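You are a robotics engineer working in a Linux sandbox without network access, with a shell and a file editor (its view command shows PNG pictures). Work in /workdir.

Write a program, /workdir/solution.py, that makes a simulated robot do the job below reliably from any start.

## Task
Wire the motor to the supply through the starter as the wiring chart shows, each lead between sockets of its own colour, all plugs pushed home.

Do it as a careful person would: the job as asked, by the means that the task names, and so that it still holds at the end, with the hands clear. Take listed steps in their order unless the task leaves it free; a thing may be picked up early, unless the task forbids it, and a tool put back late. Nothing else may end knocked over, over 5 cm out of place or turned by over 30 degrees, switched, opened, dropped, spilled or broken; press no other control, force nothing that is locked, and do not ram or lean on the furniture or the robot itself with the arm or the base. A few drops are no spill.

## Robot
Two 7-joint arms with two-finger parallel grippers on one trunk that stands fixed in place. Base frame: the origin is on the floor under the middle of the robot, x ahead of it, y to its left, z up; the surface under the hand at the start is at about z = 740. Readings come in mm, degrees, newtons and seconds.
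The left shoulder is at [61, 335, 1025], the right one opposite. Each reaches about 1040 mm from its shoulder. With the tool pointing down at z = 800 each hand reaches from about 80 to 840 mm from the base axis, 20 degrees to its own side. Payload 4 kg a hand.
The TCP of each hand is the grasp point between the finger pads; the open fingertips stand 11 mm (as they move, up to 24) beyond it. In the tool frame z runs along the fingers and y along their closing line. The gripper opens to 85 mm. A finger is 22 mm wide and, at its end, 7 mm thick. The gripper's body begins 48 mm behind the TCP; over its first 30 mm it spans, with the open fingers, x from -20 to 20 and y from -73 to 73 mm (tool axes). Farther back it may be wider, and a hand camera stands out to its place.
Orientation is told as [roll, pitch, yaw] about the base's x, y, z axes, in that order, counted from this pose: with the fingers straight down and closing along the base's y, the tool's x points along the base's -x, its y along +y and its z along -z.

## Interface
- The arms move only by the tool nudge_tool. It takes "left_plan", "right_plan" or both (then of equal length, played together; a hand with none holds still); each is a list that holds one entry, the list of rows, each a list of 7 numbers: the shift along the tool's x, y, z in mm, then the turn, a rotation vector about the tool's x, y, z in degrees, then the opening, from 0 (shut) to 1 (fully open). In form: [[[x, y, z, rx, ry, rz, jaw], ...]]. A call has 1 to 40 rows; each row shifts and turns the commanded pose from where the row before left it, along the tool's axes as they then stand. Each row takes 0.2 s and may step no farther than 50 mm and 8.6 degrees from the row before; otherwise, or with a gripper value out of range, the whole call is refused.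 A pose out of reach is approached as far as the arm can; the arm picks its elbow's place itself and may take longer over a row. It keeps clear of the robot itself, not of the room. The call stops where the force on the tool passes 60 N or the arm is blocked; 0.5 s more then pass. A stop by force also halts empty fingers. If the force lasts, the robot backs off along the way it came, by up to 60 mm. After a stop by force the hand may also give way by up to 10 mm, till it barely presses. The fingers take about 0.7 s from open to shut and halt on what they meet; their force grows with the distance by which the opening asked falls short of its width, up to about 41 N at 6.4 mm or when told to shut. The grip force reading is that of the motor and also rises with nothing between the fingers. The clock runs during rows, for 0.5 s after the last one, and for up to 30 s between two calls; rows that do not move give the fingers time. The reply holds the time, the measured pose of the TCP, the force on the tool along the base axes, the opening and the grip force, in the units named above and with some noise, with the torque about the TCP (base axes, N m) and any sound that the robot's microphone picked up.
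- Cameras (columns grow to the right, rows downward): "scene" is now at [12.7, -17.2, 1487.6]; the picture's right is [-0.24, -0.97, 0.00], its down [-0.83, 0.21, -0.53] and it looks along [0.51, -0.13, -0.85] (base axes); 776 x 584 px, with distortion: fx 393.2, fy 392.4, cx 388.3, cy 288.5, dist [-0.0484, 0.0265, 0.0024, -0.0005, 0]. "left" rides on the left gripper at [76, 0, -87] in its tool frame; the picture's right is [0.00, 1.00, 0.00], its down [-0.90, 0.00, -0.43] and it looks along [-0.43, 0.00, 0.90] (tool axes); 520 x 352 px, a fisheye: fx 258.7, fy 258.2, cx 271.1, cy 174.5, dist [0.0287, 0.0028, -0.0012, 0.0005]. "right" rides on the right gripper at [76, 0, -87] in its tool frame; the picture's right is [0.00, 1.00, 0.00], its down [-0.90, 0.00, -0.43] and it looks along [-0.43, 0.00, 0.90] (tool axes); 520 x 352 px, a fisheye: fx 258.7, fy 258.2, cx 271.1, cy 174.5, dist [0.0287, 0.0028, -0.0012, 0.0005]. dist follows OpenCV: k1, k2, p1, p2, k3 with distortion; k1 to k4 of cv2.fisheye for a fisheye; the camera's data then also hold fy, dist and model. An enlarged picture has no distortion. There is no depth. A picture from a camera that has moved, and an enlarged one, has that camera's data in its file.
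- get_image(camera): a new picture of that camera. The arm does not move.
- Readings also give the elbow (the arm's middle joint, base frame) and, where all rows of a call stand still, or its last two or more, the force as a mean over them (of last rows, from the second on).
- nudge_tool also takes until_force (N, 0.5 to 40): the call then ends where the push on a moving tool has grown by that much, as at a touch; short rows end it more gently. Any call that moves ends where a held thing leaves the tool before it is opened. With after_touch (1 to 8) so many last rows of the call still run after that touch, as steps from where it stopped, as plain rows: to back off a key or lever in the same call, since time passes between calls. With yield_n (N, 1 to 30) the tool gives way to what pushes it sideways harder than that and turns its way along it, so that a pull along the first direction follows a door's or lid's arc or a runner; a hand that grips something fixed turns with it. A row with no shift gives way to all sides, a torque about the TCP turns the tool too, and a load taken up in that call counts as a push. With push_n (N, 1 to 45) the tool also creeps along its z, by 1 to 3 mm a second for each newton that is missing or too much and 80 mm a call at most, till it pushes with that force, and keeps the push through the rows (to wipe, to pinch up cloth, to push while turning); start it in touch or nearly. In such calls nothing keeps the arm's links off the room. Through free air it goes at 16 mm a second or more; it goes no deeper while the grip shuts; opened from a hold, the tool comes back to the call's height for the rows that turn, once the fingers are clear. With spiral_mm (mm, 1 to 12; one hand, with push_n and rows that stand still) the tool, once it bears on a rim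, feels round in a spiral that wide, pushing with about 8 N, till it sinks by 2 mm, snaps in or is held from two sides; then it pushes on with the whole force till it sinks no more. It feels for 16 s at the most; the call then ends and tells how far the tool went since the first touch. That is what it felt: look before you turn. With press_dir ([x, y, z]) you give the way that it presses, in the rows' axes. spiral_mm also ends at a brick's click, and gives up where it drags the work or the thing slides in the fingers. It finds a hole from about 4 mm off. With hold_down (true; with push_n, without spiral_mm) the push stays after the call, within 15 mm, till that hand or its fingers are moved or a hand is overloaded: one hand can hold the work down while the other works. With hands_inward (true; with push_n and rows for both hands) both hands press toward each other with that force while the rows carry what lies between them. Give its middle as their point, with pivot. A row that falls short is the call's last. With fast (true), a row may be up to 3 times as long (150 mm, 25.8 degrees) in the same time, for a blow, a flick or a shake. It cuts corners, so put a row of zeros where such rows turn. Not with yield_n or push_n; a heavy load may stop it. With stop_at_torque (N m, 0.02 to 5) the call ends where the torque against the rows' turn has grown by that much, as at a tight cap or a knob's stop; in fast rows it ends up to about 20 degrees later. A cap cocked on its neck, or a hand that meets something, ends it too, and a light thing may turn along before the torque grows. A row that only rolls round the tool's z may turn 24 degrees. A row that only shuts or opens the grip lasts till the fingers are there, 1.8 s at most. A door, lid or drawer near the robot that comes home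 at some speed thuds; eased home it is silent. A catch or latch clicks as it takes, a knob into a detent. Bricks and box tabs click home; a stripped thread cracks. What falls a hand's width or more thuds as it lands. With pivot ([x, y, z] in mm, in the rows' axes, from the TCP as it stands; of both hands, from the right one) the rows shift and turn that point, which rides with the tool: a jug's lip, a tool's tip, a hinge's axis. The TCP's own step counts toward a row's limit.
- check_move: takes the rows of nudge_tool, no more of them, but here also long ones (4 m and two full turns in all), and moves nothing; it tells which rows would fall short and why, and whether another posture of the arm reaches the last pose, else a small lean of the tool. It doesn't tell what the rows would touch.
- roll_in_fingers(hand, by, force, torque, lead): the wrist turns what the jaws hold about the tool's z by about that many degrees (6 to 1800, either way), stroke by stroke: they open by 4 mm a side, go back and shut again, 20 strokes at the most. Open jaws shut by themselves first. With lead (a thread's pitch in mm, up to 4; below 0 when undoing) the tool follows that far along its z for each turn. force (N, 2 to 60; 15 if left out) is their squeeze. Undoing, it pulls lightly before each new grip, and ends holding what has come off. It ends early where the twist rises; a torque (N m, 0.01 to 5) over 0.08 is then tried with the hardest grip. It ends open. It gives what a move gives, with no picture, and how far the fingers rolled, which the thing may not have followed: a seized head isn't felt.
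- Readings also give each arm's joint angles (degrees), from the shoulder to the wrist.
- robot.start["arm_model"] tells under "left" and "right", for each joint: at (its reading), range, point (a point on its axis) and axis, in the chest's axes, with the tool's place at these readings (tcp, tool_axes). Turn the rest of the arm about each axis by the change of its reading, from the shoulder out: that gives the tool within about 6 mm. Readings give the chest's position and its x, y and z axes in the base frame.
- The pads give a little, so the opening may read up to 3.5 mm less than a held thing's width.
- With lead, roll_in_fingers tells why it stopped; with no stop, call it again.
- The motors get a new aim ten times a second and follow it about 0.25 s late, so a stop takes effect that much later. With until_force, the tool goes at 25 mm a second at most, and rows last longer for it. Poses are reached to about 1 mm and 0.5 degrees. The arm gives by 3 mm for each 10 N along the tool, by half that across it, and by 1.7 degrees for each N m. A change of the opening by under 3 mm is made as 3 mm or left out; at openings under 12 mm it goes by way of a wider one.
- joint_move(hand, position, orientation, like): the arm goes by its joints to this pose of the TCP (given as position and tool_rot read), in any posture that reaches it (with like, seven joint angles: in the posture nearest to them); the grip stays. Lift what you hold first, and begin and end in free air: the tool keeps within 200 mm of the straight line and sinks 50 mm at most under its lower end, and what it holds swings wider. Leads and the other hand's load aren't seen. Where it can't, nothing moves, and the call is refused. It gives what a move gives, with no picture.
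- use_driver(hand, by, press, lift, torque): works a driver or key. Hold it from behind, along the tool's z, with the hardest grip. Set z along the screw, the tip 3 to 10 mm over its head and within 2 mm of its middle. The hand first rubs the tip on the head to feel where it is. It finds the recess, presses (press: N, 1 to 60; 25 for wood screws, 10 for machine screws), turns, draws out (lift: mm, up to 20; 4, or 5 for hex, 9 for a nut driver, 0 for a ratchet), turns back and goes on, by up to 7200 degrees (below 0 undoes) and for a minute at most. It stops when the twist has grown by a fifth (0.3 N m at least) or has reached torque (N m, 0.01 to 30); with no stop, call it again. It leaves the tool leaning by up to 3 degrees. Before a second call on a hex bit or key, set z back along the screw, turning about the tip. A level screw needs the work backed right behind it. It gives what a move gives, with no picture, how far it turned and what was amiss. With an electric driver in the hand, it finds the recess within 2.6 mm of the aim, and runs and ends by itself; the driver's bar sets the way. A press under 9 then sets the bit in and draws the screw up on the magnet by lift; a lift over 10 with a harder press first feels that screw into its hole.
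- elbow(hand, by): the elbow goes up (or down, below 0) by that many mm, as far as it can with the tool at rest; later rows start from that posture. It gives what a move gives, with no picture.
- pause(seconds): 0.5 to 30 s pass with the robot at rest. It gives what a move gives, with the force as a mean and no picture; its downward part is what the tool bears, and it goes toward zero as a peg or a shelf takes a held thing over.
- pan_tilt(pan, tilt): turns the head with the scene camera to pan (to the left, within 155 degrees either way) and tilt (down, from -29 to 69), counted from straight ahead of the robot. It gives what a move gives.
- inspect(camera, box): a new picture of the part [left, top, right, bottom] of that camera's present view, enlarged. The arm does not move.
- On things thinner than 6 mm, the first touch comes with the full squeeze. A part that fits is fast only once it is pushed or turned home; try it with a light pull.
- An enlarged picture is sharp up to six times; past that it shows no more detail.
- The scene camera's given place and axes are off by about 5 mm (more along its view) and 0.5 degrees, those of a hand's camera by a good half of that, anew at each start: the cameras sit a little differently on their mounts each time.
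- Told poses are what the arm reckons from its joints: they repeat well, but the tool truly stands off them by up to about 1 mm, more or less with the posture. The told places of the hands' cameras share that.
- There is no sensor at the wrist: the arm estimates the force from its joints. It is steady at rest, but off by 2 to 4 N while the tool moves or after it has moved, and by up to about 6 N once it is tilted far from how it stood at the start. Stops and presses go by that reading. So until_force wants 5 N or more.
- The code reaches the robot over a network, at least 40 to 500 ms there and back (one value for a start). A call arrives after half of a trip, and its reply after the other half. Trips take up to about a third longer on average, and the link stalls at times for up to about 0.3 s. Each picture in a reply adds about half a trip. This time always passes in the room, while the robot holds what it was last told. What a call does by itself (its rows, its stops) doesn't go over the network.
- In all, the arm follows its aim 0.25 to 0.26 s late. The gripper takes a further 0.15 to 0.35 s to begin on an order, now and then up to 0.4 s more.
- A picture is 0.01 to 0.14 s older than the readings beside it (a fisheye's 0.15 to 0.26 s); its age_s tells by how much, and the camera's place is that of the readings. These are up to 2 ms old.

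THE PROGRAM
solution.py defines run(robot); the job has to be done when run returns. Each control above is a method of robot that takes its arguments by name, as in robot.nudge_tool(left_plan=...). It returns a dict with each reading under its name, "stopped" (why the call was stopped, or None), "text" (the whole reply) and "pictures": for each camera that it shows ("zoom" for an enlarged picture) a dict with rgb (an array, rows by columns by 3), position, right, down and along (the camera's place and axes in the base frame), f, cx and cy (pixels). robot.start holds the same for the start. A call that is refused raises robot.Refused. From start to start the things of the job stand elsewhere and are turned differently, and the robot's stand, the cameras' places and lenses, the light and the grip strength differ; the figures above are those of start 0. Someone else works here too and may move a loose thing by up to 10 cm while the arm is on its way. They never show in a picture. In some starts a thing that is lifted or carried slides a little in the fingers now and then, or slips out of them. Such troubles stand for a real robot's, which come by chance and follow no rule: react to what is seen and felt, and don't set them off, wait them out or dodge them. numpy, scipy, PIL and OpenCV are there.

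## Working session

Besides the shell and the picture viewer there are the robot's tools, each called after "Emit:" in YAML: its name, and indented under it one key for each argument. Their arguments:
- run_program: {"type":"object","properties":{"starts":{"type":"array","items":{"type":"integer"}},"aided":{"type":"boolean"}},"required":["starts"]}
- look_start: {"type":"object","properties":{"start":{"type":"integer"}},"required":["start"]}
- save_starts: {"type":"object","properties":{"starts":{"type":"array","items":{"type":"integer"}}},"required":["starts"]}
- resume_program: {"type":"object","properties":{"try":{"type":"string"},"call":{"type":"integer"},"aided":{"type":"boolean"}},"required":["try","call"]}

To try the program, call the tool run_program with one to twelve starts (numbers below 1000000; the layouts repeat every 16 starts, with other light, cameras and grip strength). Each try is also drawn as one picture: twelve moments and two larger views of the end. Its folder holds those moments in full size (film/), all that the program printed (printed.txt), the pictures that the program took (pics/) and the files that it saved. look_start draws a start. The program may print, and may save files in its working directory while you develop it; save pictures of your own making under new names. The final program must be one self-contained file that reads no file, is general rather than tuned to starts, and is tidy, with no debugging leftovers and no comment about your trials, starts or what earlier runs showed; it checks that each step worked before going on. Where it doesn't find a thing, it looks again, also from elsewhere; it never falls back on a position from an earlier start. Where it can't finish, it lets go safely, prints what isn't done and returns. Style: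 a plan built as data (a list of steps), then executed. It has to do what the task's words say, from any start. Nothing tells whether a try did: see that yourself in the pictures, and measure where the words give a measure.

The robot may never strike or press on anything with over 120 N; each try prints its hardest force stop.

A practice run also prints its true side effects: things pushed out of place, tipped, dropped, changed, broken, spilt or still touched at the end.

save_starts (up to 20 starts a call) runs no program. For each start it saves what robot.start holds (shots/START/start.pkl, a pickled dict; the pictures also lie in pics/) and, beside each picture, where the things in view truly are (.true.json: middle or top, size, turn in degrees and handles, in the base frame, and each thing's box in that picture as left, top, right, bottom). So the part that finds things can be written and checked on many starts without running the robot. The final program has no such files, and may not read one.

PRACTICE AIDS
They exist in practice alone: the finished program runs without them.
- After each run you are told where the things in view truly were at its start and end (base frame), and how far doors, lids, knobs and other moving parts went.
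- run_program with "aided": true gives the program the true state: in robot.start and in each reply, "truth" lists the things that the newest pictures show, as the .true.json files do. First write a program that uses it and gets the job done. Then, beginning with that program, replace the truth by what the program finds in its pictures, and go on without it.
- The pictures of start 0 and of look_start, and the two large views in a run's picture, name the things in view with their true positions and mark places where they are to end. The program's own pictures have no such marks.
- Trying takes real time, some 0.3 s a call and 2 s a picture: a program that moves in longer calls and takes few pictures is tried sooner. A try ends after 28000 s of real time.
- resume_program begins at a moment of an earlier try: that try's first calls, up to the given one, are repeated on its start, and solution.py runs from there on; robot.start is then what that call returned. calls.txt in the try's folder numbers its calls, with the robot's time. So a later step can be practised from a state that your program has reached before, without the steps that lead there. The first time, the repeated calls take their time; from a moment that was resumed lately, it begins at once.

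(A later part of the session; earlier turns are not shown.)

View /workdir/tmp/a.png

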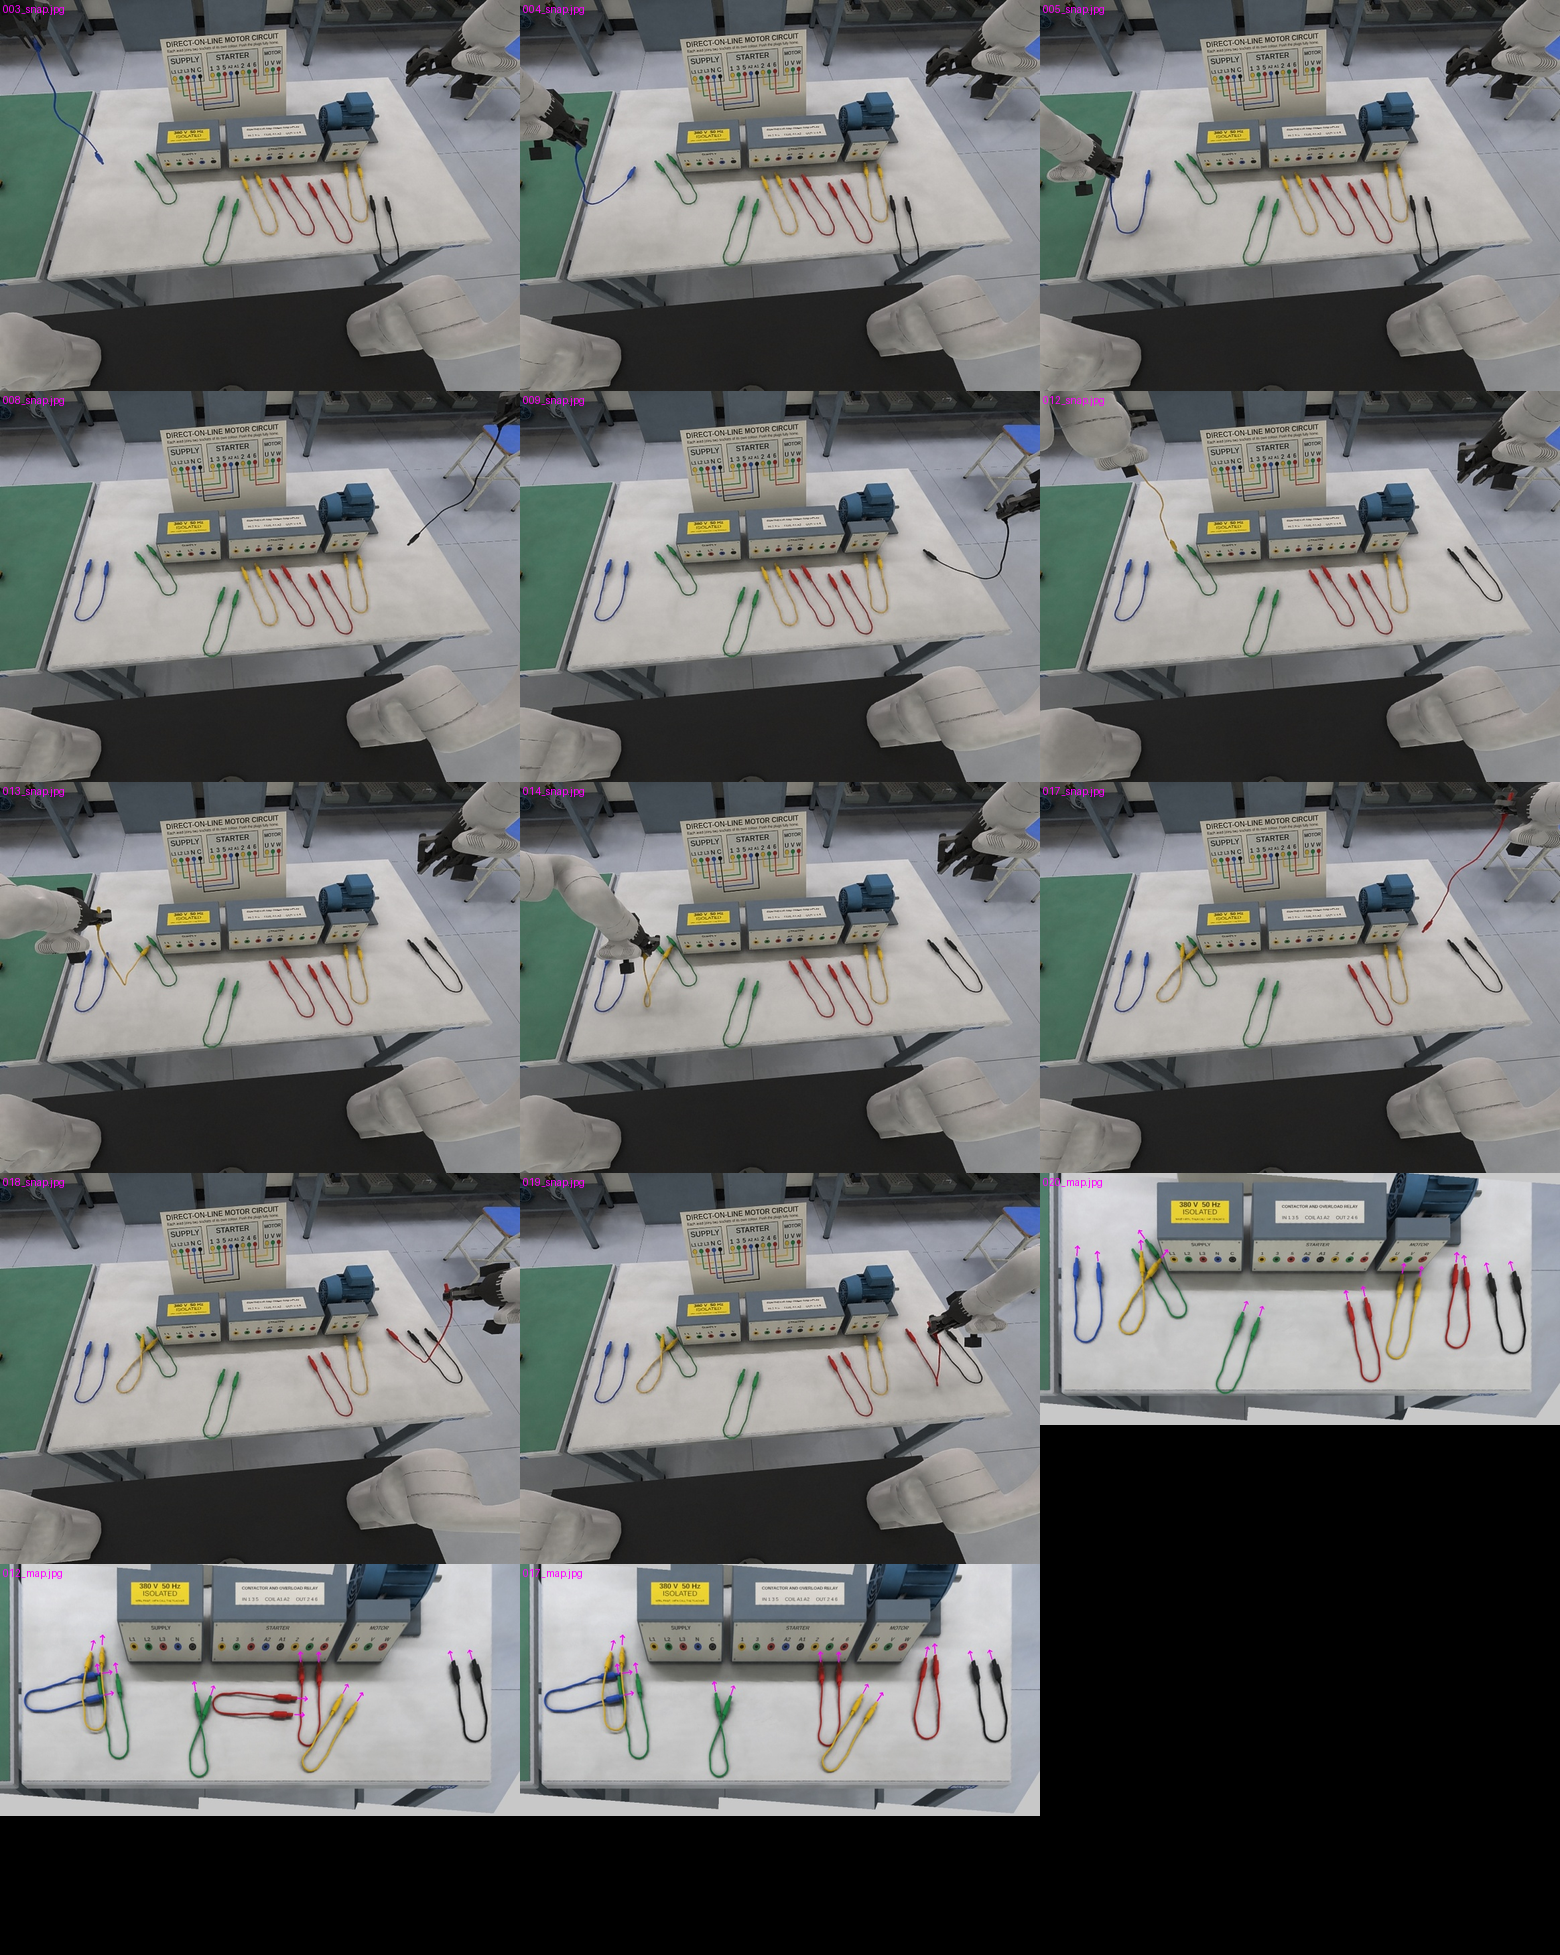

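View /workdir/tmp/b.png

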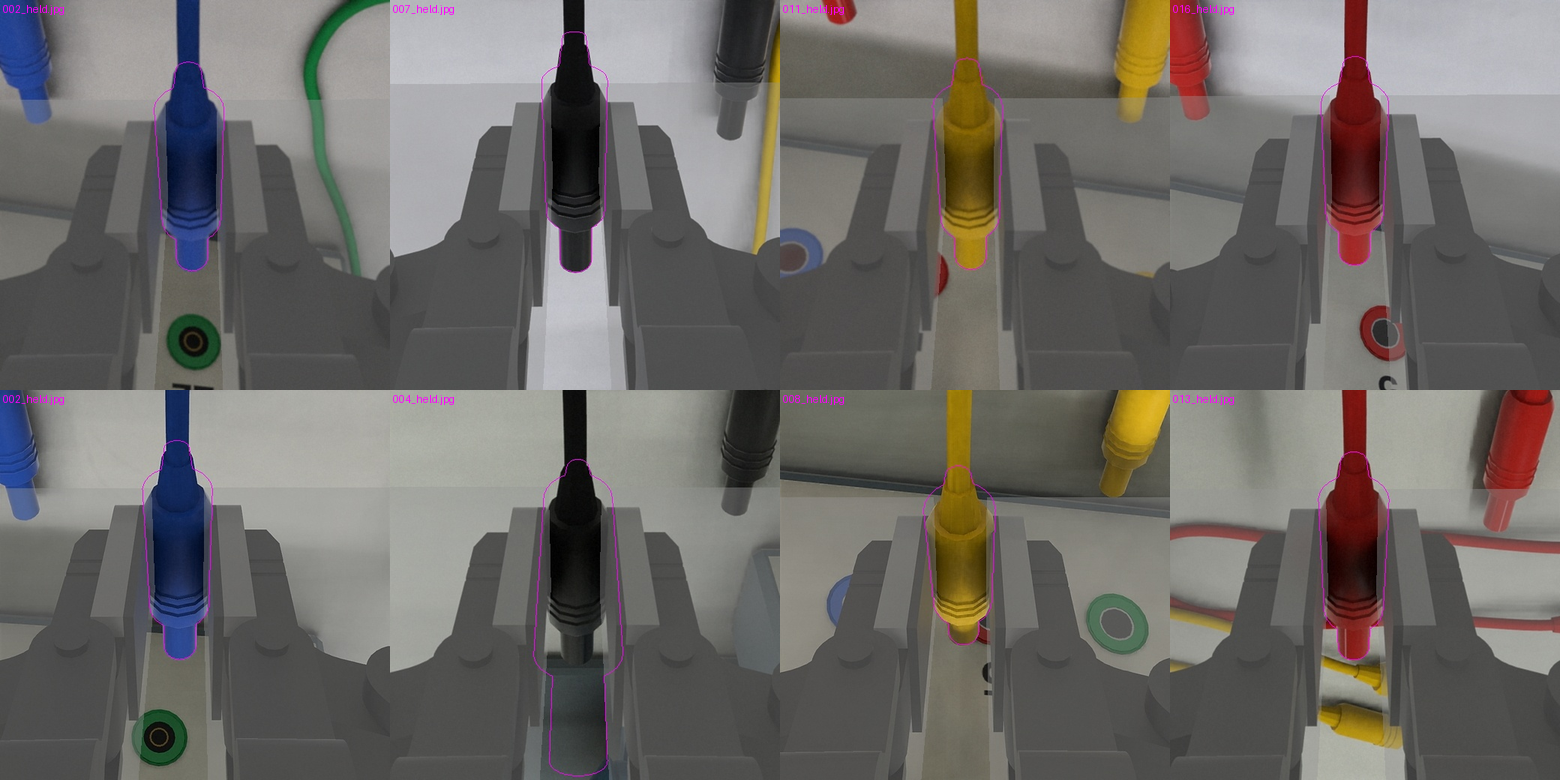

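```bash
cd /workdir && ls -R src dev | head -50 && cat src/p1.py
```

```text
dev:
build.sh
cam.py
e1.py
kin.py
lib0.py
log.py
mont.py
off.py
v0.py

src:
p1.py
p2.py
p3.py
p4.py
"""Wires a motor to its supply through a starter with eight patch leads.

Places are in mm in the bench frame: the origin is on the table top under
socket L1, x runs into the panels, y to the left and z up.
"""
from dataclasses import dataclass

import cv2
import numpy as np
from scipy.optimize import least_squares, minimize
from scipy.spatial.transform import Rotation

# ------------------------------------------------------------------ the job

SOCKETS = {  # name: (place in the row, colour)
    'L1': (0, 'yellow'), 'L2': (1, 'green'), 'L3': (2, 'red'), 'N': (3, 'blue'), 'C': (4, 'black'),
    '1': (6, 'yellow'), '3': (7, 'green'), '5': (8, 'red'), 'A2': (9, 'blue'), 'A1': (10, 'black'),
    '2': (11, 'yellow'), '4': (12, 'green'), '6': (13, 'red'),
    'U': (15, 'yellow'), 'V': (16, 'green'), 'W': (17, 'red'),
}
HUES = {'red': 0, 'yellow': 47, 'green': 140, 'blue': 222}
COLOURS = (*HUES, 'black')
SIDES = {'left': 1, 'right': -1}

TABLE_Z = 740.0
SOCKET_PITCH, SOCKET_Z, RING_RADIUS = 36.0, 45.0, 8.2
PLUG_RADIUS, PLUG_TIP = 7.0, 25.5
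PLUG_SHAPE = (  # pieces along the axis from the plug's middle: (from, radius, to, radius)
    (9.5, 3.8, 25.5, 3.8), (-25.5, 6.75, 9.5, 6.75), (-35.5, 2.3, -25.5, 3.5))
X, Y, Z = np.eye(3)


class Trouble(Exception):
    """A step that could not be done."""


def unit(v):
    return v / np.linalg.norm(v, axis=-1, keepdims=True)


def heading(yaw):
    """The level unit vector(s) at this yaw in degrees."""
    a = np.radians(yaw)
    return np.stack([np.cos(a), np.sin(a), np.zeros_like(a)], -1)


def turn(axis, degrees):
    return Rotation.from_rotvec(np.multiply(axis, degrees), degrees=True).as_matrix()


def wrap(degrees):
    return (degrees + 180) % 360 - 180


def grid(*ranges):
    """All points of a grid, as an array [..., len(ranges)]."""
    return np.stack(np.meshgrid(*ranges, indexing='ij'), -1).astype(float)


def nominal(name):
    """Where a socket's mouth belongs in the row."""
    return np.array([0, -SOCKET_PITCH * SOCKETS[name][0], SOCKET_Z])


@dataclass
class Frame:
    """An origin and three axes (the columns), told in an outer frame."""
    origin: np.ndarray
    axes: np.ndarray

    def inward(self, points):
        return (np.asarray(points, float) - self.origin) @ self.axes

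    def outward(self, points):
        return np.asarray(points, float) @ self.axes.T + self.origin


BASE = Frame(np.zeros(3), np.eye(3))


# ------------------------------------------------------------------ cameras

class View:
    """A picture and its camera, told in a given frame.

    fix corrects the camera's mount: a shift (mm) and a turn (degrees) in its own axes.
    """

    def __init__(self, picture, frame=BASE, fix=np.zeros(6)):
        self.rgb = picture['rgb']
        u, _, v = np.linalg.svd(np.array([picture[k] for k in ('right', 'down', 'along')], float))
        told = u @ v @ frame.axes
        self.position = frame.inward(picture['position']) + fix[:3] @ told
        self.axes = turn(fix[3:], 1).T @ told
        self.focal = np.array([picture['f'], picture.get('fy', picture['f'])])
        self.middle = np.array([picture['cx'], picture['cy']])
        self.model = picture.get('model')
        self.dist = picture.get('dist')

    def project(self, points):
        seen = (np.asarray(points, float) - self.position) @ self.axes.T
        n = seen[..., :2] / np.maximum(seen[..., 2:], 1e-3)
        r2 = (n ** 2).sum(-1, keepdims=True)
        if self.model == 'fisheye':
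            r = np.sqrt(r2) + 1e-12
            angle = np.arctan(r)
            n = n * angle * np.polyval([*self.dist[::-1], 1], angle ** 2) / r
        elif self.dist is not None:
            k1, k2, p1, p2, k3 = self.dist
            x, y = n[..., :1], n[..., 1:]
            n = n * (1 + r2 * (k1 + r2 * (k2 + r2 * k3))) + np.concatenate(
                [2 * p1 * x * y + p2 * (r2 + 2 * x * x), p1 * (r2 + 2 * y * y) + 2 * p2 * x * y], -1)
        return n * self.focal + self.middle

    def shows(self, points, margin=1):
        pixels = self.project(points)
        return ((pixels >= margin) & (pixels < np.array(self.rgb.shape[1::-1]) - margin)).all(-1)

    def sample(self, image, points):
        """What an image of this view holds at a 2-D array of points."""
        pixels = self.project(points).astype(np.float32)
        return cv2.remap(image, pixels, None, cv2.INTER_LINEAR, borderMode=cv2.BORDER_REPLICATE)

    def box(self, points):
        """The part of the picture that holds the points."""
        pixels = self.project(points).reshape(-1, 2)
        pixels = np.clip(pixels, 0, np.array(self.rgb.shape[1::-1]) - 1)
        return [int(v) for v in (*pixels.min(0), *pixels.max(0))]

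    def onto(self, point, normal, level):
        """Slides a point along its line of sight to the plane point . normal = level."""
        ray = point - self.position
        return point + ray * np.expand_dims((level - point @ normal) / (ray @ normal), -1)


def white_of(rgb):
    """The colour of the pale ground that fills much of a picture."""
    pixels = rgb.reshape(-1, 3).astype(np.float32)
    light = pixels.min(1)
    low, high = np.percentile(light, [70, 92])
    return np.maximum(np.median(pixels[(light >= low) & (light <= high)], axis=0), 1)


def evened(rgb, size):
    """A picture with its white ground at 1, and shadows wider than size pixels taken out."""
    rgb = (rgb / white_of(rgb)).astype(np.float32)
    ground = cv2.morphologyEx(cv2.blur(rgb.min(-1), (3, 3)), cv2.MORPH_CLOSE, np.ones((size, size)))
    return rgb / cv2.blur(ground, (5, 5)).clip(0.35, 1.2)[..., None]


def tints(rgb):
    """For each lead colour, how much each pixel of a white-balanced picture is of it (0 to 1)."""
    hsv = cv2.cvtColor(rgb.astype(np.float32), cv2.COLOR_RGB2HSV)
    hue, light = hsv[..., 0], hsv[..., 2]
    chroma = hsv[..., 1] * light / (light + 0.05)
    vivid = np.clip((chroma - 0.2) / 0.35, 0, 1)
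    maps = {c: vivid * np.clip((34 - abs(wrap(hue - h))) / 12, 0, 1) for c, h in HUES.items()}
    maps['black'] = np.clip((0.6 - light) / 0.25, 0, 1) * np.clip((0.45 - chroma) / 0.2, 0, 1)
    return maps


# ------------------------------------------------------------------ sockets

def find_row(view):
    """The bench frame, from the row of coloured rings in a picture; None if it is not seen."""
    maps = tints(view.rgb / white_of(view.rgb))
    image = np.dstack([maps[c] for c in HUES])
    half, span = int(SOCKET_PITCH / 4), int(-nominal('W')[1] / 2)
    level = grid(np.arange(350, 950, 2), np.arange(700, -900, -2), [TABLE_Z + SOCKET_Z])[:, :, 0]
    width = level.shape[1] - span - 2 * half
    rings = [(place * 2 * half + half, COLOURS.index(colour))
             for place, colour in SOCKETS.values() if colour in HUES]
    best, bench = 0.06 * len(rings), None
    for yaw in np.arange(-20, 20.1, 0.75):
        points = level @ turn(Z, yaw).T
        top = cv2.GaussianBlur(view.sample(image, points), (0, 0), 2)
        score = 0
        for at, c in rings:
            here, before, after = (top[:, k:k + width, c] for k in (at, at - half, at + half))
            score = score + 0.3 * np.tanh((here - np.maximum(before, after)) / 0.3)
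        if score.max() > best:
            i, j = np.unravel_index(score.argmax(), score.shape)
            best, bench = score.max(), Frame(points[i, j + half] - SOCKET_Z * Z, turn(Z, yaw))
    return bench


def find_ring(view, near, colour, reach, least=0.45):
    """The middle of the socket's ring that is seen within reach of a point of the panel, or None."""
    step, rim = 0.25, RING_RADIUS + 2.5
    span = np.arange(-reach - rim, reach + rim + step / 2, step)
    points = near + grid([0], span, span)[0]
    patch = view.sample(view.rgb, points).astype(np.float32)
    patch /= white_of(patch)
    ink = np.clip((0.8 - patch.min(-1)) / 0.4, 0, 1)
    offsets = np.arange(-rim, rim + step / 2, step)
    radius = np.linalg.norm(grid(offsets, offsets), axis=-1).astype(np.float32)
    edge = (RING_RADIUS - radius) * np.exp(-(radius - RING_RADIUS) ** 2 / 1.6)
    edge = np.where(edge > 0, edge / edge[edge > 0].sum(), -edge / edge[edge < 0].sum())
    band = (abs(radius - 6.8) < 0.8).astype(np.float32)
    score = cv2.matchTemplate(ink, edge, cv2.TM_CCORR)
    coloured = cv2.matchTemplate(tints(patch)[colour], band / band.sum(), cv2.TM_CCORR) > 0.3
    i, j = np.unravel_index((score * coloured).argmax(), score.shape)
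    if score[i, j] < least or min(i, j) == 0 or max(i, j) == len(score) - 1:
        return None
    peak = score[i - 1:i + 2, j - 1:j + 2]
    peak = peak - peak.min() + 1e-9
    shift = (peak[..., None] * grid([-1, 0, 1], [-1, 0, 1])).sum((0, 1)) / peak.sum()
    middle = points[i + len(offsets) // 2, j + len(offsets) // 2] + np.array([0, *shift]) * step
    return middle if view.shows(middle, 15) else None


def sight_rings(picture, bench, fix, within):
    """The sockets near enough that a picture shows: (picture, their places, their pixels)."""
    view = View(picture, bench, fix)
    places, pixels = [], []
    for name, (_, colour) in SOCKETS.items():
        place = nominal(name)
        if np.linalg.norm(place - view.position) < within and view.shows(place):
            ring = find_ring(view, place, colour, 22)
            if ring is not None:
                places.append(place)
                pixels.append(view.project(ring))
    return picture, np.reshape(places, (-1, 3)), np.reshape(pixels, (-1, 2))


def adjust(bench, sightings):
    """The bench frame and the cameras' fixes that best explain {camera: [sighting, ...]}."""
    spreads = {camera: [5, 5, 12, 0.5, 0.5, 0.5] if camera == 'scene' else [3, 3, 4, 0.3, 0.3, 0.3]
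               for camera in sightings}

    def unpack(x):
        return (Frame(bench.outward(x[:3]), bench.axes @ turn(Z, x[3])),
                dict(zip(sightings, x[4:].reshape(-1, 6))))

    def misfit(x):
        frame, fixes = unpack(x)
        terms = [[(frame.origin[2] - TABLE_Z) / 3]]
        for camera, seen in sightings.items():
            terms.append(fixes[camera] / spreads[camera])
            terms += [(View(picture, frame, fixes[camera]).project(places) - pixels).ravel() / 0.6
                      for picture, places, pixels in seen]
        return np.concatenate(terms)

    return unpack(least_squares(misfit, np.zeros(4 + 6 * len(sightings)), loss='soft_l1').x)
```

```bash
cd /workdir && cat src/p2.py
```

```text
# ------------------------------------------------------------------ plugs

@dataclass
class Plug:
    """A plug that lies on the table."""
    colour: str
    middle: np.ndarray
    yaw: float
    likeness: float

    def at(self, along):
        return self.middle + along * heading(self.yaw)


def plug_probes():
    """Points that tell a plug: (along, across, weight), with weights above 0 inside it."""
    probes = []
    for stations, offsets, weight in (
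            ((6, 0, -6, -12, -18, -23), (-4.8, 0, 4.8), 0.5), ((15, 19, 23), (-2, 2), 0.3),
            ((-31, -38, -44), (0,), 0.2), ((3, -4, -11, -18), (-9.5, 9.5), -0.3),
            ((19, 23), (-6.5, 6.5), -0.15), ((-36, -42), (-4.8, 4.8), -0.15), ((33, 37), (-1.5, 1.5), -0.25)):
        share = weight / len(stations) / len(offsets)
        probes += [(along, across, share) for along in stations for across in offsets]
    return np.array(probes).T


PROBES = plug_probes()


def likeness(view, tint, poses):
    """How much a tint looks like a lying plug (1 at best) at each of the poses (x, y, yaw)."""
    along, across, weights = PROBES
    scores = []
    for part in np.array_split(poses, len(poses) // 8000 + 1):
        middles, axes = np.c_[part[:, :2], np.full(len(part), PLUG_RADIUS)], heading(part[:, 2])
        sides = unit(np.cross(axes, middles - view.position))
        points = middles[:, None] + along[:, None] * axes[:, None] + across[:, None] * sides[:, None]
        scores.append(view.sample(tint, points) @ weights)
    return np.concatenate(scores)


def match_plug(view, tint, colour, poses):
    """The best plug at or near the given poses, either way round."""
    best, matches = poses[likeness(view, tint, poses).argmax()], []
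    for pose in (best, best + [*(-16 * heading(best[2])[:2]), 180]):
        for step in (1.2, 0.4):
            poses = pose + step * grid(range(-3, 4), range(-3, 4), range(-6, 7, 2)).reshape(-1, 3)
            scores = likeness(view, tint, poses)
            pose = np.average(poses, axis=0, weights=np.exp((scores - scores.max()) * 200))
        matches.append(Plug(colour, np.array([*pose[:2], PLUG_RADIUS]), wrap(pose[2]), float(scores.max())))
    return max(matches, key=lambda plug: plug.likeness)


def outline(view, points, shape):
    """A mask of the convex solid with these corners."""
    mask = np.zeros(shape[:2], np.uint8)
    hull = cv2.convexHull(np.round(view.project(points).reshape(-1, 2) * 16).astype(np.int32))
    return cv2.fillConvexPoly(mask, hull, 1, shift=4) > 0


def plug_pieces(middle, axis, margin=0.0):
    """The rims of each piece of a plug."""
    side = unit(np.cross(axis, Z + 0.01 * Y))
    circle = heading(np.arange(0, 360, 15))[:, :2] @ [side, np.cross(axis, side)]
    return [np.r_[middle + start * axis + (first + margin) * circle, middle + end * axis + (last + margin) * circle]
            for start, first, end, last in PLUG_SHAPE]


BOXES = ((-1, 135, -640, 28, 100), (60, 400, -720, -480, 190))  # (x, x, y, y, top): the boxes, the motor
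MAP_X, MAP_Y = np.arange(260, -400, -1.0), np.arange(360, -1000, -1.0)


class Survey:
    """A map of the table at a millimetre a pixel, with the loose plugs on it."""

    def __init__(self, views, filled):
        points = grid(MAP_X, MAP_Y, [0])[:, :, 0]
        total, weights = 1e-3, 1e-3
        for view in views:
            weight = cv2.distanceTransform(np.uint8(view.shows(points, 2)), cv2.DIST_L1, 3).clip(0, 500) ** 2
            patch = view.sample(view.rgb, points).astype(np.float32)
            front = (weight > 0) & (points[..., 0] > -260) & (points[..., 0] < -40) & (abs(points[..., 1] + 320) < 560)
            total, weights = total + weight[..., None] * patch / white_of(patch[front]), weights + weight
        self.rgb = total / weights[..., None]
        x, y, height = views[0].position
        self.view = View({'rgb': self.rgb, 'position': (x, y, height), 'right': -Y, 'down': -X, 'along': -Z,
                          'f': height, 'cx': MAP_Y[0] - y, 'cy': MAP_X[0] - x})
        self.points, self.seen = points, weights > 0.5
        self.near, self.right, self.left = self.edges()
        self.table = (points[..., 0] > self.near) & (points[..., 1] > self.right) & (points[..., 1] < self.left)
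        self.hidden = np.zeros_like(self.table)
        for x0, x1, y0, y1, top in BOXES:
            self.hidden |= outline(self.view, grid([x0, x1], [y0, y1], [0, top]), self.rgb.shape)
        self.hidden |= (points[..., 0] > 100) & (points[..., 1] < 60) & (points[..., 1] > -720)
        self.tints = tints(evened(self.rgb, 31))
        for tint in self.tints.values():
            tint[self.hidden | (points[..., 1] > self.left)] = 0
        self.tints['black'][~self.table] = 0
        self.plugs = [plug for colour in COLOURS for plug in self.find_plugs(colour, filled)]

    def edges(self):
        """Where the table ends: the x of its near edge, the y of its right and left edges."""
        def drop(profile, places):
            return float(places[4:][np.argmax(np.append(abs(profile[:-7] - profile[7:]) > 0.06, True))])
        light = self.rgb.min(-1) * self.seen
        across = np.percentile(light[MAP_X < -200][:, abs(MAP_Y + 320) < 450], 70, axis=1)
        along = np.percentile(light[abs(MAP_X + 70) < 220], 88, axis=0)
        return (drop(across, MAP_X[MAP_X < -200]), drop(along[MAP_Y < -760], MAP_Y[MAP_Y < -760]),
                drop(along[MAP_Y > 100][::-1], MAP_Y[MAP_Y > 100][::-1]))

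    def find_plugs(self, colour, filled):
        tint = self.tints[colour].copy()
        for name in filled:
            for piece in plug_pieces(nominal(name) - 13 * X, X, 3):
                tint[outline(self.view, piece, tint.shape)] = 0
        thick = (cv2.blur(tint, (11, 11)) > 0.62) & self.table
        places = self.view.onto(self.points[::2, ::2][thick[::2, ::2]], Z, PLUG_RADIUS)[:, :2]
        yaws = np.arange(0, 360, 7.5)
        poses = np.c_[np.repeat(places, len(yaws), 0), np.tile(yaws, len(places))]
        if not len(poses):
            return []
        scores, plugs = likeness(self.view, tint, poses), []
        while scores.max() > 0.5:
            plug = match_plug(self.view, tint, colour, poses[[scores.argmax()]])
            scores[scores.argmax()] = 0
            if plug.likeness > 0.7 and all(np.linalg.norm(plug.at(-8) - p.at(-8)) > 11 for p in plugs):
                plugs.append(plug)
            offset = (poses[:, :2] - 8 * heading(poses[:, 2])[:, :2] - plug.at(-8)[:2]) @ turn(Z, plug.yaw)[:2, :2]
            scores[(abs(offset) < (30, 9)).all(1)] = 0
        return plugs

    def others(self, plug):
        """A map of all that lies on the table but this plug."""
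        taken = sum(self.tints.values()) > 0.5
        for piece in plug_pieces(plug.middle, heading(plug.yaw), 2):
            taken &= ~outline(self.view, piece, taken.shape)
        return np.float32(taken)


def fit_held(view, tint, ignore, middle, axis):
    """The middle and axis of a plug between the fingers, and its mismatch; all in the tool frame."""
    up = np.cross(axis, Y)
    spread = np.array([6, 1.5, 1.2, 5, 1])
    valid = np.float32(~ignore)

    def placed(x):
        along, across, height, pitch, yaw = x * spread
        return middle + along * axis + across * Y + height * up, turn(up, yaw) @ turn(Y, pitch) @ axis

    def drawn(x):
        image = np.zeros(tint.shape, np.uint8)
        for piece in plug_pieces(*placed(x)):
            hull = cv2.convexHull(np.round(view.project(piece) * 16).astype(np.int32))
            cv2.fillConvexPoly(image, hull, 255, shift=4)
        return np.float32(image) / 255

    def misfit(x):
        return float((drawn(x) * gain).sum()) + 12 * np.log1p(x ** 2).sum()

    gain = valid * (1 - 2 * tint)
    starts = grid([-1.5, -0.7, 0, 0.7, 1.5], [0], [0], [-4, -2, -1, 0, 1, 2, 4], [0]).reshape(-1, 5)
    x = min(starts, key=misfit)
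    for size in (0.5, 0.2):
        x = minimize(misfit, x, method='Nelder-Mead', options={
            'initial_simplex': np.r_[[x], x + size * np.eye(5)], 'xatol': 0.01, 'fatol': 0.5, 'maxfev': 400}).x
    image = drawn(x)
    NOTE('held', x * spread) #dev
    DRAWN(view.rgb, image, ignore) #dev
    return *placed(x), float((image * valid * (1 - tint)).sum() / max((image * valid).sum(), 1))
```

```bash
cd /workdir && cat src/p3.py src/p4.py
```

```text
# ------------------------------------------------------------------ arms

DOWN = np.diag([-1.0, 1.0, -1.0])
REST_JOINTS = [-78, 30, -92, 90, 40, 76, 145]
ARM_REACH, WRIST_LENGTH = 715.0, 310.0


def tool_axes(attitude):
    """The tool's axes for (yaw, lean, roll): lean tips the fingers ahead, roll to the left."""
    yaw, lean, roll = attitude
    return turn(Z, yaw) @ turn(X, roll) @ turn(Y, -lean) @ DOWN


class Arm:
    """One arm with its gripper and camera, moved in the bench frame."""

    def __init__(self, robot, side):
        self.robot, self.side, self.sign = robot, side, SIDES[side]
        self.bench, self.fix = BASE, np.zeros(6)
        self.reply, self.attitude = robot.start, np.zeros(3)
        self.jaw, self.resting = 1.0, False
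        self.resync()
        self.lens = View(robot.start['pictures'][side], self.tool)

    def reading(self, name):
        return np.array(self.reply[f'{self.side}_{name}'], float)

    @property
    def tool(self):
        """The measured tool frame."""
        axes = Rotation.from_euler('xyz', self.reading('tool_rot'), degrees=True).as_matrix() @ DOWN
        return Frame(self.bench.inward(self.reading('position')), self.bench.axes.T @ axes)

    @property
    def force(self):
        return self.reading('force') @ self.bench.axes

    @property
    def holding(self):
        """Whether the fingers are shut on a plug's body."""
        return 11.5 < self.reading('width') < 15.5 and self.jaw == 0

    @property
    def shoulder(self):
        return self.bench.inward([61, 335 * self.sign, 1025])

    def resync(self):
        """Takes the measured pose for the commanded one."""
        self.aim = self.tool

    def stretch(self, place, attitude):
        """How far the wrist is from the shoulder in this pose."""
        return np.linalg.norm(place - WRIST_LENGTH * tool_axes(attitude)[:, 2] - self.shoulder)

    def rows(self, poses, step, swing=6.5):
        """Rows that lead straight through poses (place, attitude), and the pose that they end in."""
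        at, attitude = self.aim, self.attitude
        rows = []
        for place, goal in poses:
            place = at.origin if place is None else np.asarray(place, float)
            goal = attitude if goal is None else np.asarray(goal, float)
            count = int(max(np.linalg.norm(place - at.origin) / step,
                            np.linalg.norm(goal - attitude) / swing + (not rows) * 0.3)) + 1
            for point, pose in zip(np.linspace(at.origin, place, count + 1)[1:],
                                   np.linspace(attitude, goal, count + 1)[1:]):
                axes = tool_axes(pose)
                spin = Rotation.from_matrix(at.axes.T @ axes).as_rotvec(degrees=True)
                spin *= min(1, 1.3 * swing / max(np.linalg.norm(spin), 1e-9))
                rows.append([*map(float, at.inward(point)), *map(float, spin), float(self.jaw)])
                at = Frame(point, at.axes @ turn(spin, 1))
            attitude = goal
        return rows, (at, attitude)

    def can_reach(self, *poses):
        """Whether the arm can go through these poses from where it is."""
        rows, _ = self.rows(poses, 150, 25)
        reply = self.robot.check_move(**{f'{self.side}_plan': [rows]})
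        NOTE('  check', self.side, reply['text'][:200]) #dev
        return 'every row is in reach' in reply['text']

    def eased(self, place, yaw, lean):
        """The attitude nearest to this lean, with no roll, in which the arm is at ease at a place."""
        options = [(yaw, lean + more, roll) for more in range(-15, 61, 5) for roll in range(-40, 41, 10)]
        return min(options, key=lambda a: abs(a[1] - lean) + 1.5 * abs(a[2])
                   + 3 * max(0, abs(self.stretch(place, a) - 490) - 190))

    def play(self, rows, **options):
        """Runs rows; returns why they were stopped, or None."""
        self.resting = False
        for first in range(0, len(rows), 40):
            self.reply = self.robot.nudge_tool(**{f'{self.side}_plan': [rows[first:first + 40]]}, **options)
            if self.reply['stopped']:
                self.resync()
                return self.reply['stopped']
        return None

    def go(self, *poses, step=45, opening=None, **options):
        """Moves through poses; returns why it was stopped, or None."""
        if opening is not None:
            self.jaw = opening / 85
        rows, (self.aim, self.attitude) = self.rows(poses, step)
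        stopped = self.play(rows, **options)
        LOG(self, 'go', len(rows), stopped) #dev
        return stopped

    def move(self, *poses, **options):
        """Moves through free air, and checks that it arrived."""
        stopped = self.go(*poses, **options)
        missed = np.linalg.norm(self.tool.origin - self.aim.origin)
        if stopped or missed > 8:
            self.resync()
            raise Trouble(f'the {self.side} hand did not arrive ({stopped or "out of reach"})')

    def wait(self, rows=2):
        self.play([[0.0] * 6 + [float(self.jaw)]] * rows)

    def grip(self, opening):
        self.jaw = opening / 85
        self.wait(1)
        LOG(self, 'grip') #dev

    def rest(self):
        """Takes the hand up and out of the head camera's view, with the elbow out."""
        if self.resting:
            return
        yaw, lean = 20 * self.sign, 20
        self.reply = self.robot.joint_move(hand=self.side, position=[480, 480 * self.sign, 1120],
                                           orientation=[0, -lean, yaw], like=REST_JOINTS)
        self.attitude, self.resting = np.array([yaw, lean, 0.0]), True
        self.resync()
        LOG(self, 'rest', self.reply['stopped']) #dev

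    def picture(self, points=None):
        """A picture by the hand's camera, of all that it sees or enlarged round some points."""
        self.wait(1)
        self.resync()
        if points is None:
            return self.robot.get_image(camera=self.side)['pictures'][self.side]
        box = self.lens.box(self.tool.inward(points))
        return self.robot.inspect(camera=self.side, box=box)['pictures']['zoom']


# ------------------------------------------------------------------ grasps

FINGER_REACH, HOVER = 23.0, 90.0
GRIPPER = np.array([(i * x, j * y, z) for i in (-1, 1) for j in (-1, 0, 1) for x, y, z in (
    (11, 22, 23), (12, 27, 0), (14, 42, -20), (20, 64, -42), (20, 66, -75), (42, 62, -100))], float)


def grasp_pose(point, yaw, lean):
    """The pose in which the fingertips brush the table on both sides of a point."""
    attitude = np.array([yaw, lean, 0.0])
    fingers = tool_axes(attitude)[:, 2]
    height = FINGER_REACH * np.cos(np.radians(lean)) + 11 * abs(np.sin(np.radians(lean)))
    return point + fingers * (height - point[2]) / fingers[2], attitude


def clearance(pose, filled):
    """How far the gripper in this pose stays, level, from the boxes and the plugs that are in."""
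    points = pose[0] + GRIPPER @ tool_axes(pose[1]).T
    solids = [*BOXES, *[(-62, 0, nominal(name)[1] - 8, nominal(name)[1] + 8, 53) for name in filled]]
    gaps = [np.hypot(np.maximum(abs(points[:, 0] - (x0 + x1) / 2) - (x1 - x0) / 2, 0),
                     np.maximum(abs(points[:, 1] - (y0 + y1) / 2) - (y1 - y0) / 2, 0))[points[:, 2] < top + 8]
            for x0, x1, y0, y1, top in solids]
    return np.concatenate(gaps).min()


@dataclass
class Grasp:
    """A way to take a plug: where along it, how far turned from it, and with what lean."""
    arm: Arm
    plug: Plug
    along: float
    twist: float
    lean: float
    cost: float = 0.0

    @property
    def opening(self):
        return 25 + 0.45 * abs(self.twist)

    @property
    def pose(self):
        yaw = wrap(self.plug.yaw + self.twist - 75 * self.arm.sign) + 75 * self.arm.sign
        return grasp_pose(self.plug.at(self.along), yaw, self.lean)

    @property
    def approach(self):
        place, attitude = self.pose
        return [(place + 200 * Z, attitude), (place + HOVER * Z, attitude)]


def grasps(survey, plug, arms, filled):
    """The ways to take a plug that keep clear of the boxes, with what speaks against each as its cost."""
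    others, found = survey.others(plug), []
    for along, twist in grid([-11, -17, -4], [0, -14, 14, -28, 28]).reshape(-1, 2):
        half = 12.5 + 0.225 * abs(twist)
        across = np.arange(-half - 10, half + 10)
        footprint = plug.at(along) - 4 * Z + grid(range(-14, 15), across, [0])[:, :, 0] @ turn(Z, plug.yaw + twist).T
        crowd = survey.view.sample(others, footprint).sum()
        for arm in arms:
            for lean in (15, 5, 25, -5):
                grasp = Grasp(arm, plug, along, twist, lean)
                pose = grasp.pose
                room, strain = clearance(pose, filled), abs(arm.stretch(*pose) - 495)
                if room > 2 and strain < 230:
                    grasp.cost = (crowd / 10 + abs(along + 11) / 4 + abs(twist) / 3 + abs(lean - 14) / 5
                                  + 2 * max(0, 8 - room) + max(0, strain - 190) / 4
                                  + max(0, abs(pose[1][0] - 60 * arm.sign) - 90) / 5)
                    found.append(grasp)
    return found


# ------------------------------------------------------------------ the work

class Wiring:
    """The robot at the bench, with what it knows of the job so far."""

    def __init__(self, robot):
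        self.robot = robot
        self.arms = {side: Arm(robot, side) for side in SIDES}
        self.bench, self.head_fix = BASE, np.zeros(6)
        self.filled, self.sightings = set(), {}

    # -------------------------------------------------------------- looking

    def head_pictures(self):
        """Three enlarged pictures that cover the table, with both hands out of the way."""
        for arm in self.arms.values():
            arm.rest()
        view = View(self.overview, self.bench, self.head_fix)
        boxes = [view.box(grid([-345, 230], [y, y - 450], [0])) for y in (330, -90, -510)]
        return [self.robot.inspect(camera='scene', box=box)['pictures']['zoom'] for box in boxes]

    def survey(self):
        survey = Survey([View(p, self.bench, self.head_fix) for p in self.head_pictures()], self.filled)
        SHOW(survey) #dev
        return survey

    def refine(self):
        self.bench, fixes = adjust(self.bench, self.sightings)
        self.head_fix = fixes['scene']
        for side, arm in self.arms.items():
            arm.bench, arm.fix = self.bench, fixes.get(side, arm.fix)
            arm.resync()

    def find_sockets(self):
        """Finds the row of sockets with the head camera."""
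        for arm in self.arms.values():
            arm.rest()
        for pan, tilt in ((-5, 55), (-20, 50), (12, 50), (-5, 40)):
            self.robot.pan_tilt(pan=pan, tilt=tilt)
            self.overview = self.robot.get_image(camera='scene')['pictures']['scene']
            self.bench = find_row(View(self.overview)) or BASE
            if self.bench is not BASE:
                self.sightings['scene'] = [sight_rings(p, self.bench, self.head_fix, 2000) for p in self.head_pictures()]
                if sum(len(places) for _, places, _ in self.sightings['scene']) >= 12:
                    return self.refine()
        raise Trouble('the sockets are not to be seen')

    def calibrate(self, side):
        """Looks at the sockets from several sides to learn how a hand's camera sits."""
        arm, seen = self.arms[side], []
        target = nominal('N' if side == 'left' else '2')
        for yaw, lean, roll in ((0, 10, 0), (-30, 15, 0), (0, 30, 8), (35, 15, 0), (0, 15, -25)):
            attitude = (yaw * arm.sign, lean, roll * arm.sign)
            arm.go((target - tool_axes(attitude) @ (arm.lens.position + 225 * arm.lens.axes[2]), attitude))
            seen.append(sight_rings(arm.picture(), self.bench, arm.fix, 330))
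        if sum(len(places) >= 3 for _, places, _ in seen) < 3:
            raise Trouble(f'the {side} camera does not see the sockets')
        self.sightings[side] = seen
        arm.rest()
        self.refine()
        NOTE('calib', side, [len(s[1]) for s in seen], self.bench.origin, self.bench.axes[1, 0] * 57.3, arm.fix, self.head_fix) #dev

    # -------------------------------------------------------------- taking and laying

    def choose(self, options):
        """The cheapest grasp that its arm can do."""
        tried = set()
        for grasp in sorted(options, key=lambda g: g.cost):
            kind = (grasp.arm.side, id(grasp.plug), grasp.lean)
            if kind not in tried:
                tried.add(kind)
                if grasp.arm.can_reach(*grasp.approach, grasp.pose):
                    return grasp
        raise Trouble('no plug lies so that it can be taken')

    def pick(self, grasp):
        """Takes a plug up from the table."""
        arm, plug = grasp.arm, grasp.plug
        NOTE('pick', arm.side, plug, grasp.along, grasp.twist, grasp.lean, grasp.cost) #dev
        arm.move(*grasp.approach, opening=grasp.opening)
        view = View(arm.picture(plug.middle + grid([-55, 55], [-55, 55], [0])), self.bench, arm.fix)
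        tint = tints(evened(view.rgb, 91))[plug.colour]
        nearby = grid(range(-10, 11), range(-10, 11), range(-12, 13, 4)).reshape(-1, 3)
        grasp.plug = match_plug(view, tint, plug.colour, nearby + [*plug.middle[:2], plug.yaw])
        NOTE('  seen', grasp.plug.middle - plug.middle, wrap(grasp.plug.yaw - plug.yaw), grasp.plug.likeness) #dev
        if grasp.plug.likeness < 0.65 or abs(wrap(grasp.plug.yaw - plug.yaw)) > 30:
            raise Trouble(f'the {plug.colour} plug is not where it was seen')
        place, attitude = grasp.pose
        attitude[0] = arm.attitude[0] + wrap(attitude[0] - arm.attitude[0])
        arm.move((place + 30 * Z, attitude), (place + 18 * Z, attitude))
        arm.go((place, attitude), step=5, until_force=14)
        if arm.tool.origin[2] > place[2] + 5:
            raise Trouble('something lies under the fingers')
        arm.grip(0)
        if not arm.holding:
            raise Trouble(f'the {plug.colour} plug was missed')
        arm.held = arm.tool.inward(grasp.plug.at(grasp.along) - grasp.along * heading(attitude[0])) * [1, 0, 1], \
            turn(Y, grasp.lean) @ -X
        arm.move((place + 50 * Z, attitude), step=20)

    def look_at_held(self, arm, colour):
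        """Measures how the plug sits in the fingers; returns the view and the mismatch."""
        middle, axis = arm.held
        picture = arm.picture(arm.tool.outward(middle + grid([-52, 48], [-20, 20], [-6])))
        view = View(picture, Frame(self.bench.outward(arm.tool.origin), self.bench.axes @ arm.tool.axes), arm.fix)
        tint = tints(view.rgb / white_of(view.rgb))[colour]
        ignore = np.zeros(tint.shape, bool)
        for sign in (-1, 1):
            ignore |= outline(view, grid([-13, 13], [5.5 * sign, 45 * sign], [-50, 25]), tint.shape)
        middle, axis, mismatch = fit_held(view, tint, ignore, middle, axis)
        _pickle.dump((picture, arm.tool.origin, arm.tool.axes, self.bench.origin, self.bench.axes, arm.fix, arm.held, colour), open('held%03d.pkl' % _n[0], 'wb')) #dev
        arm.held = middle, axis
        return picture, mismatch
```

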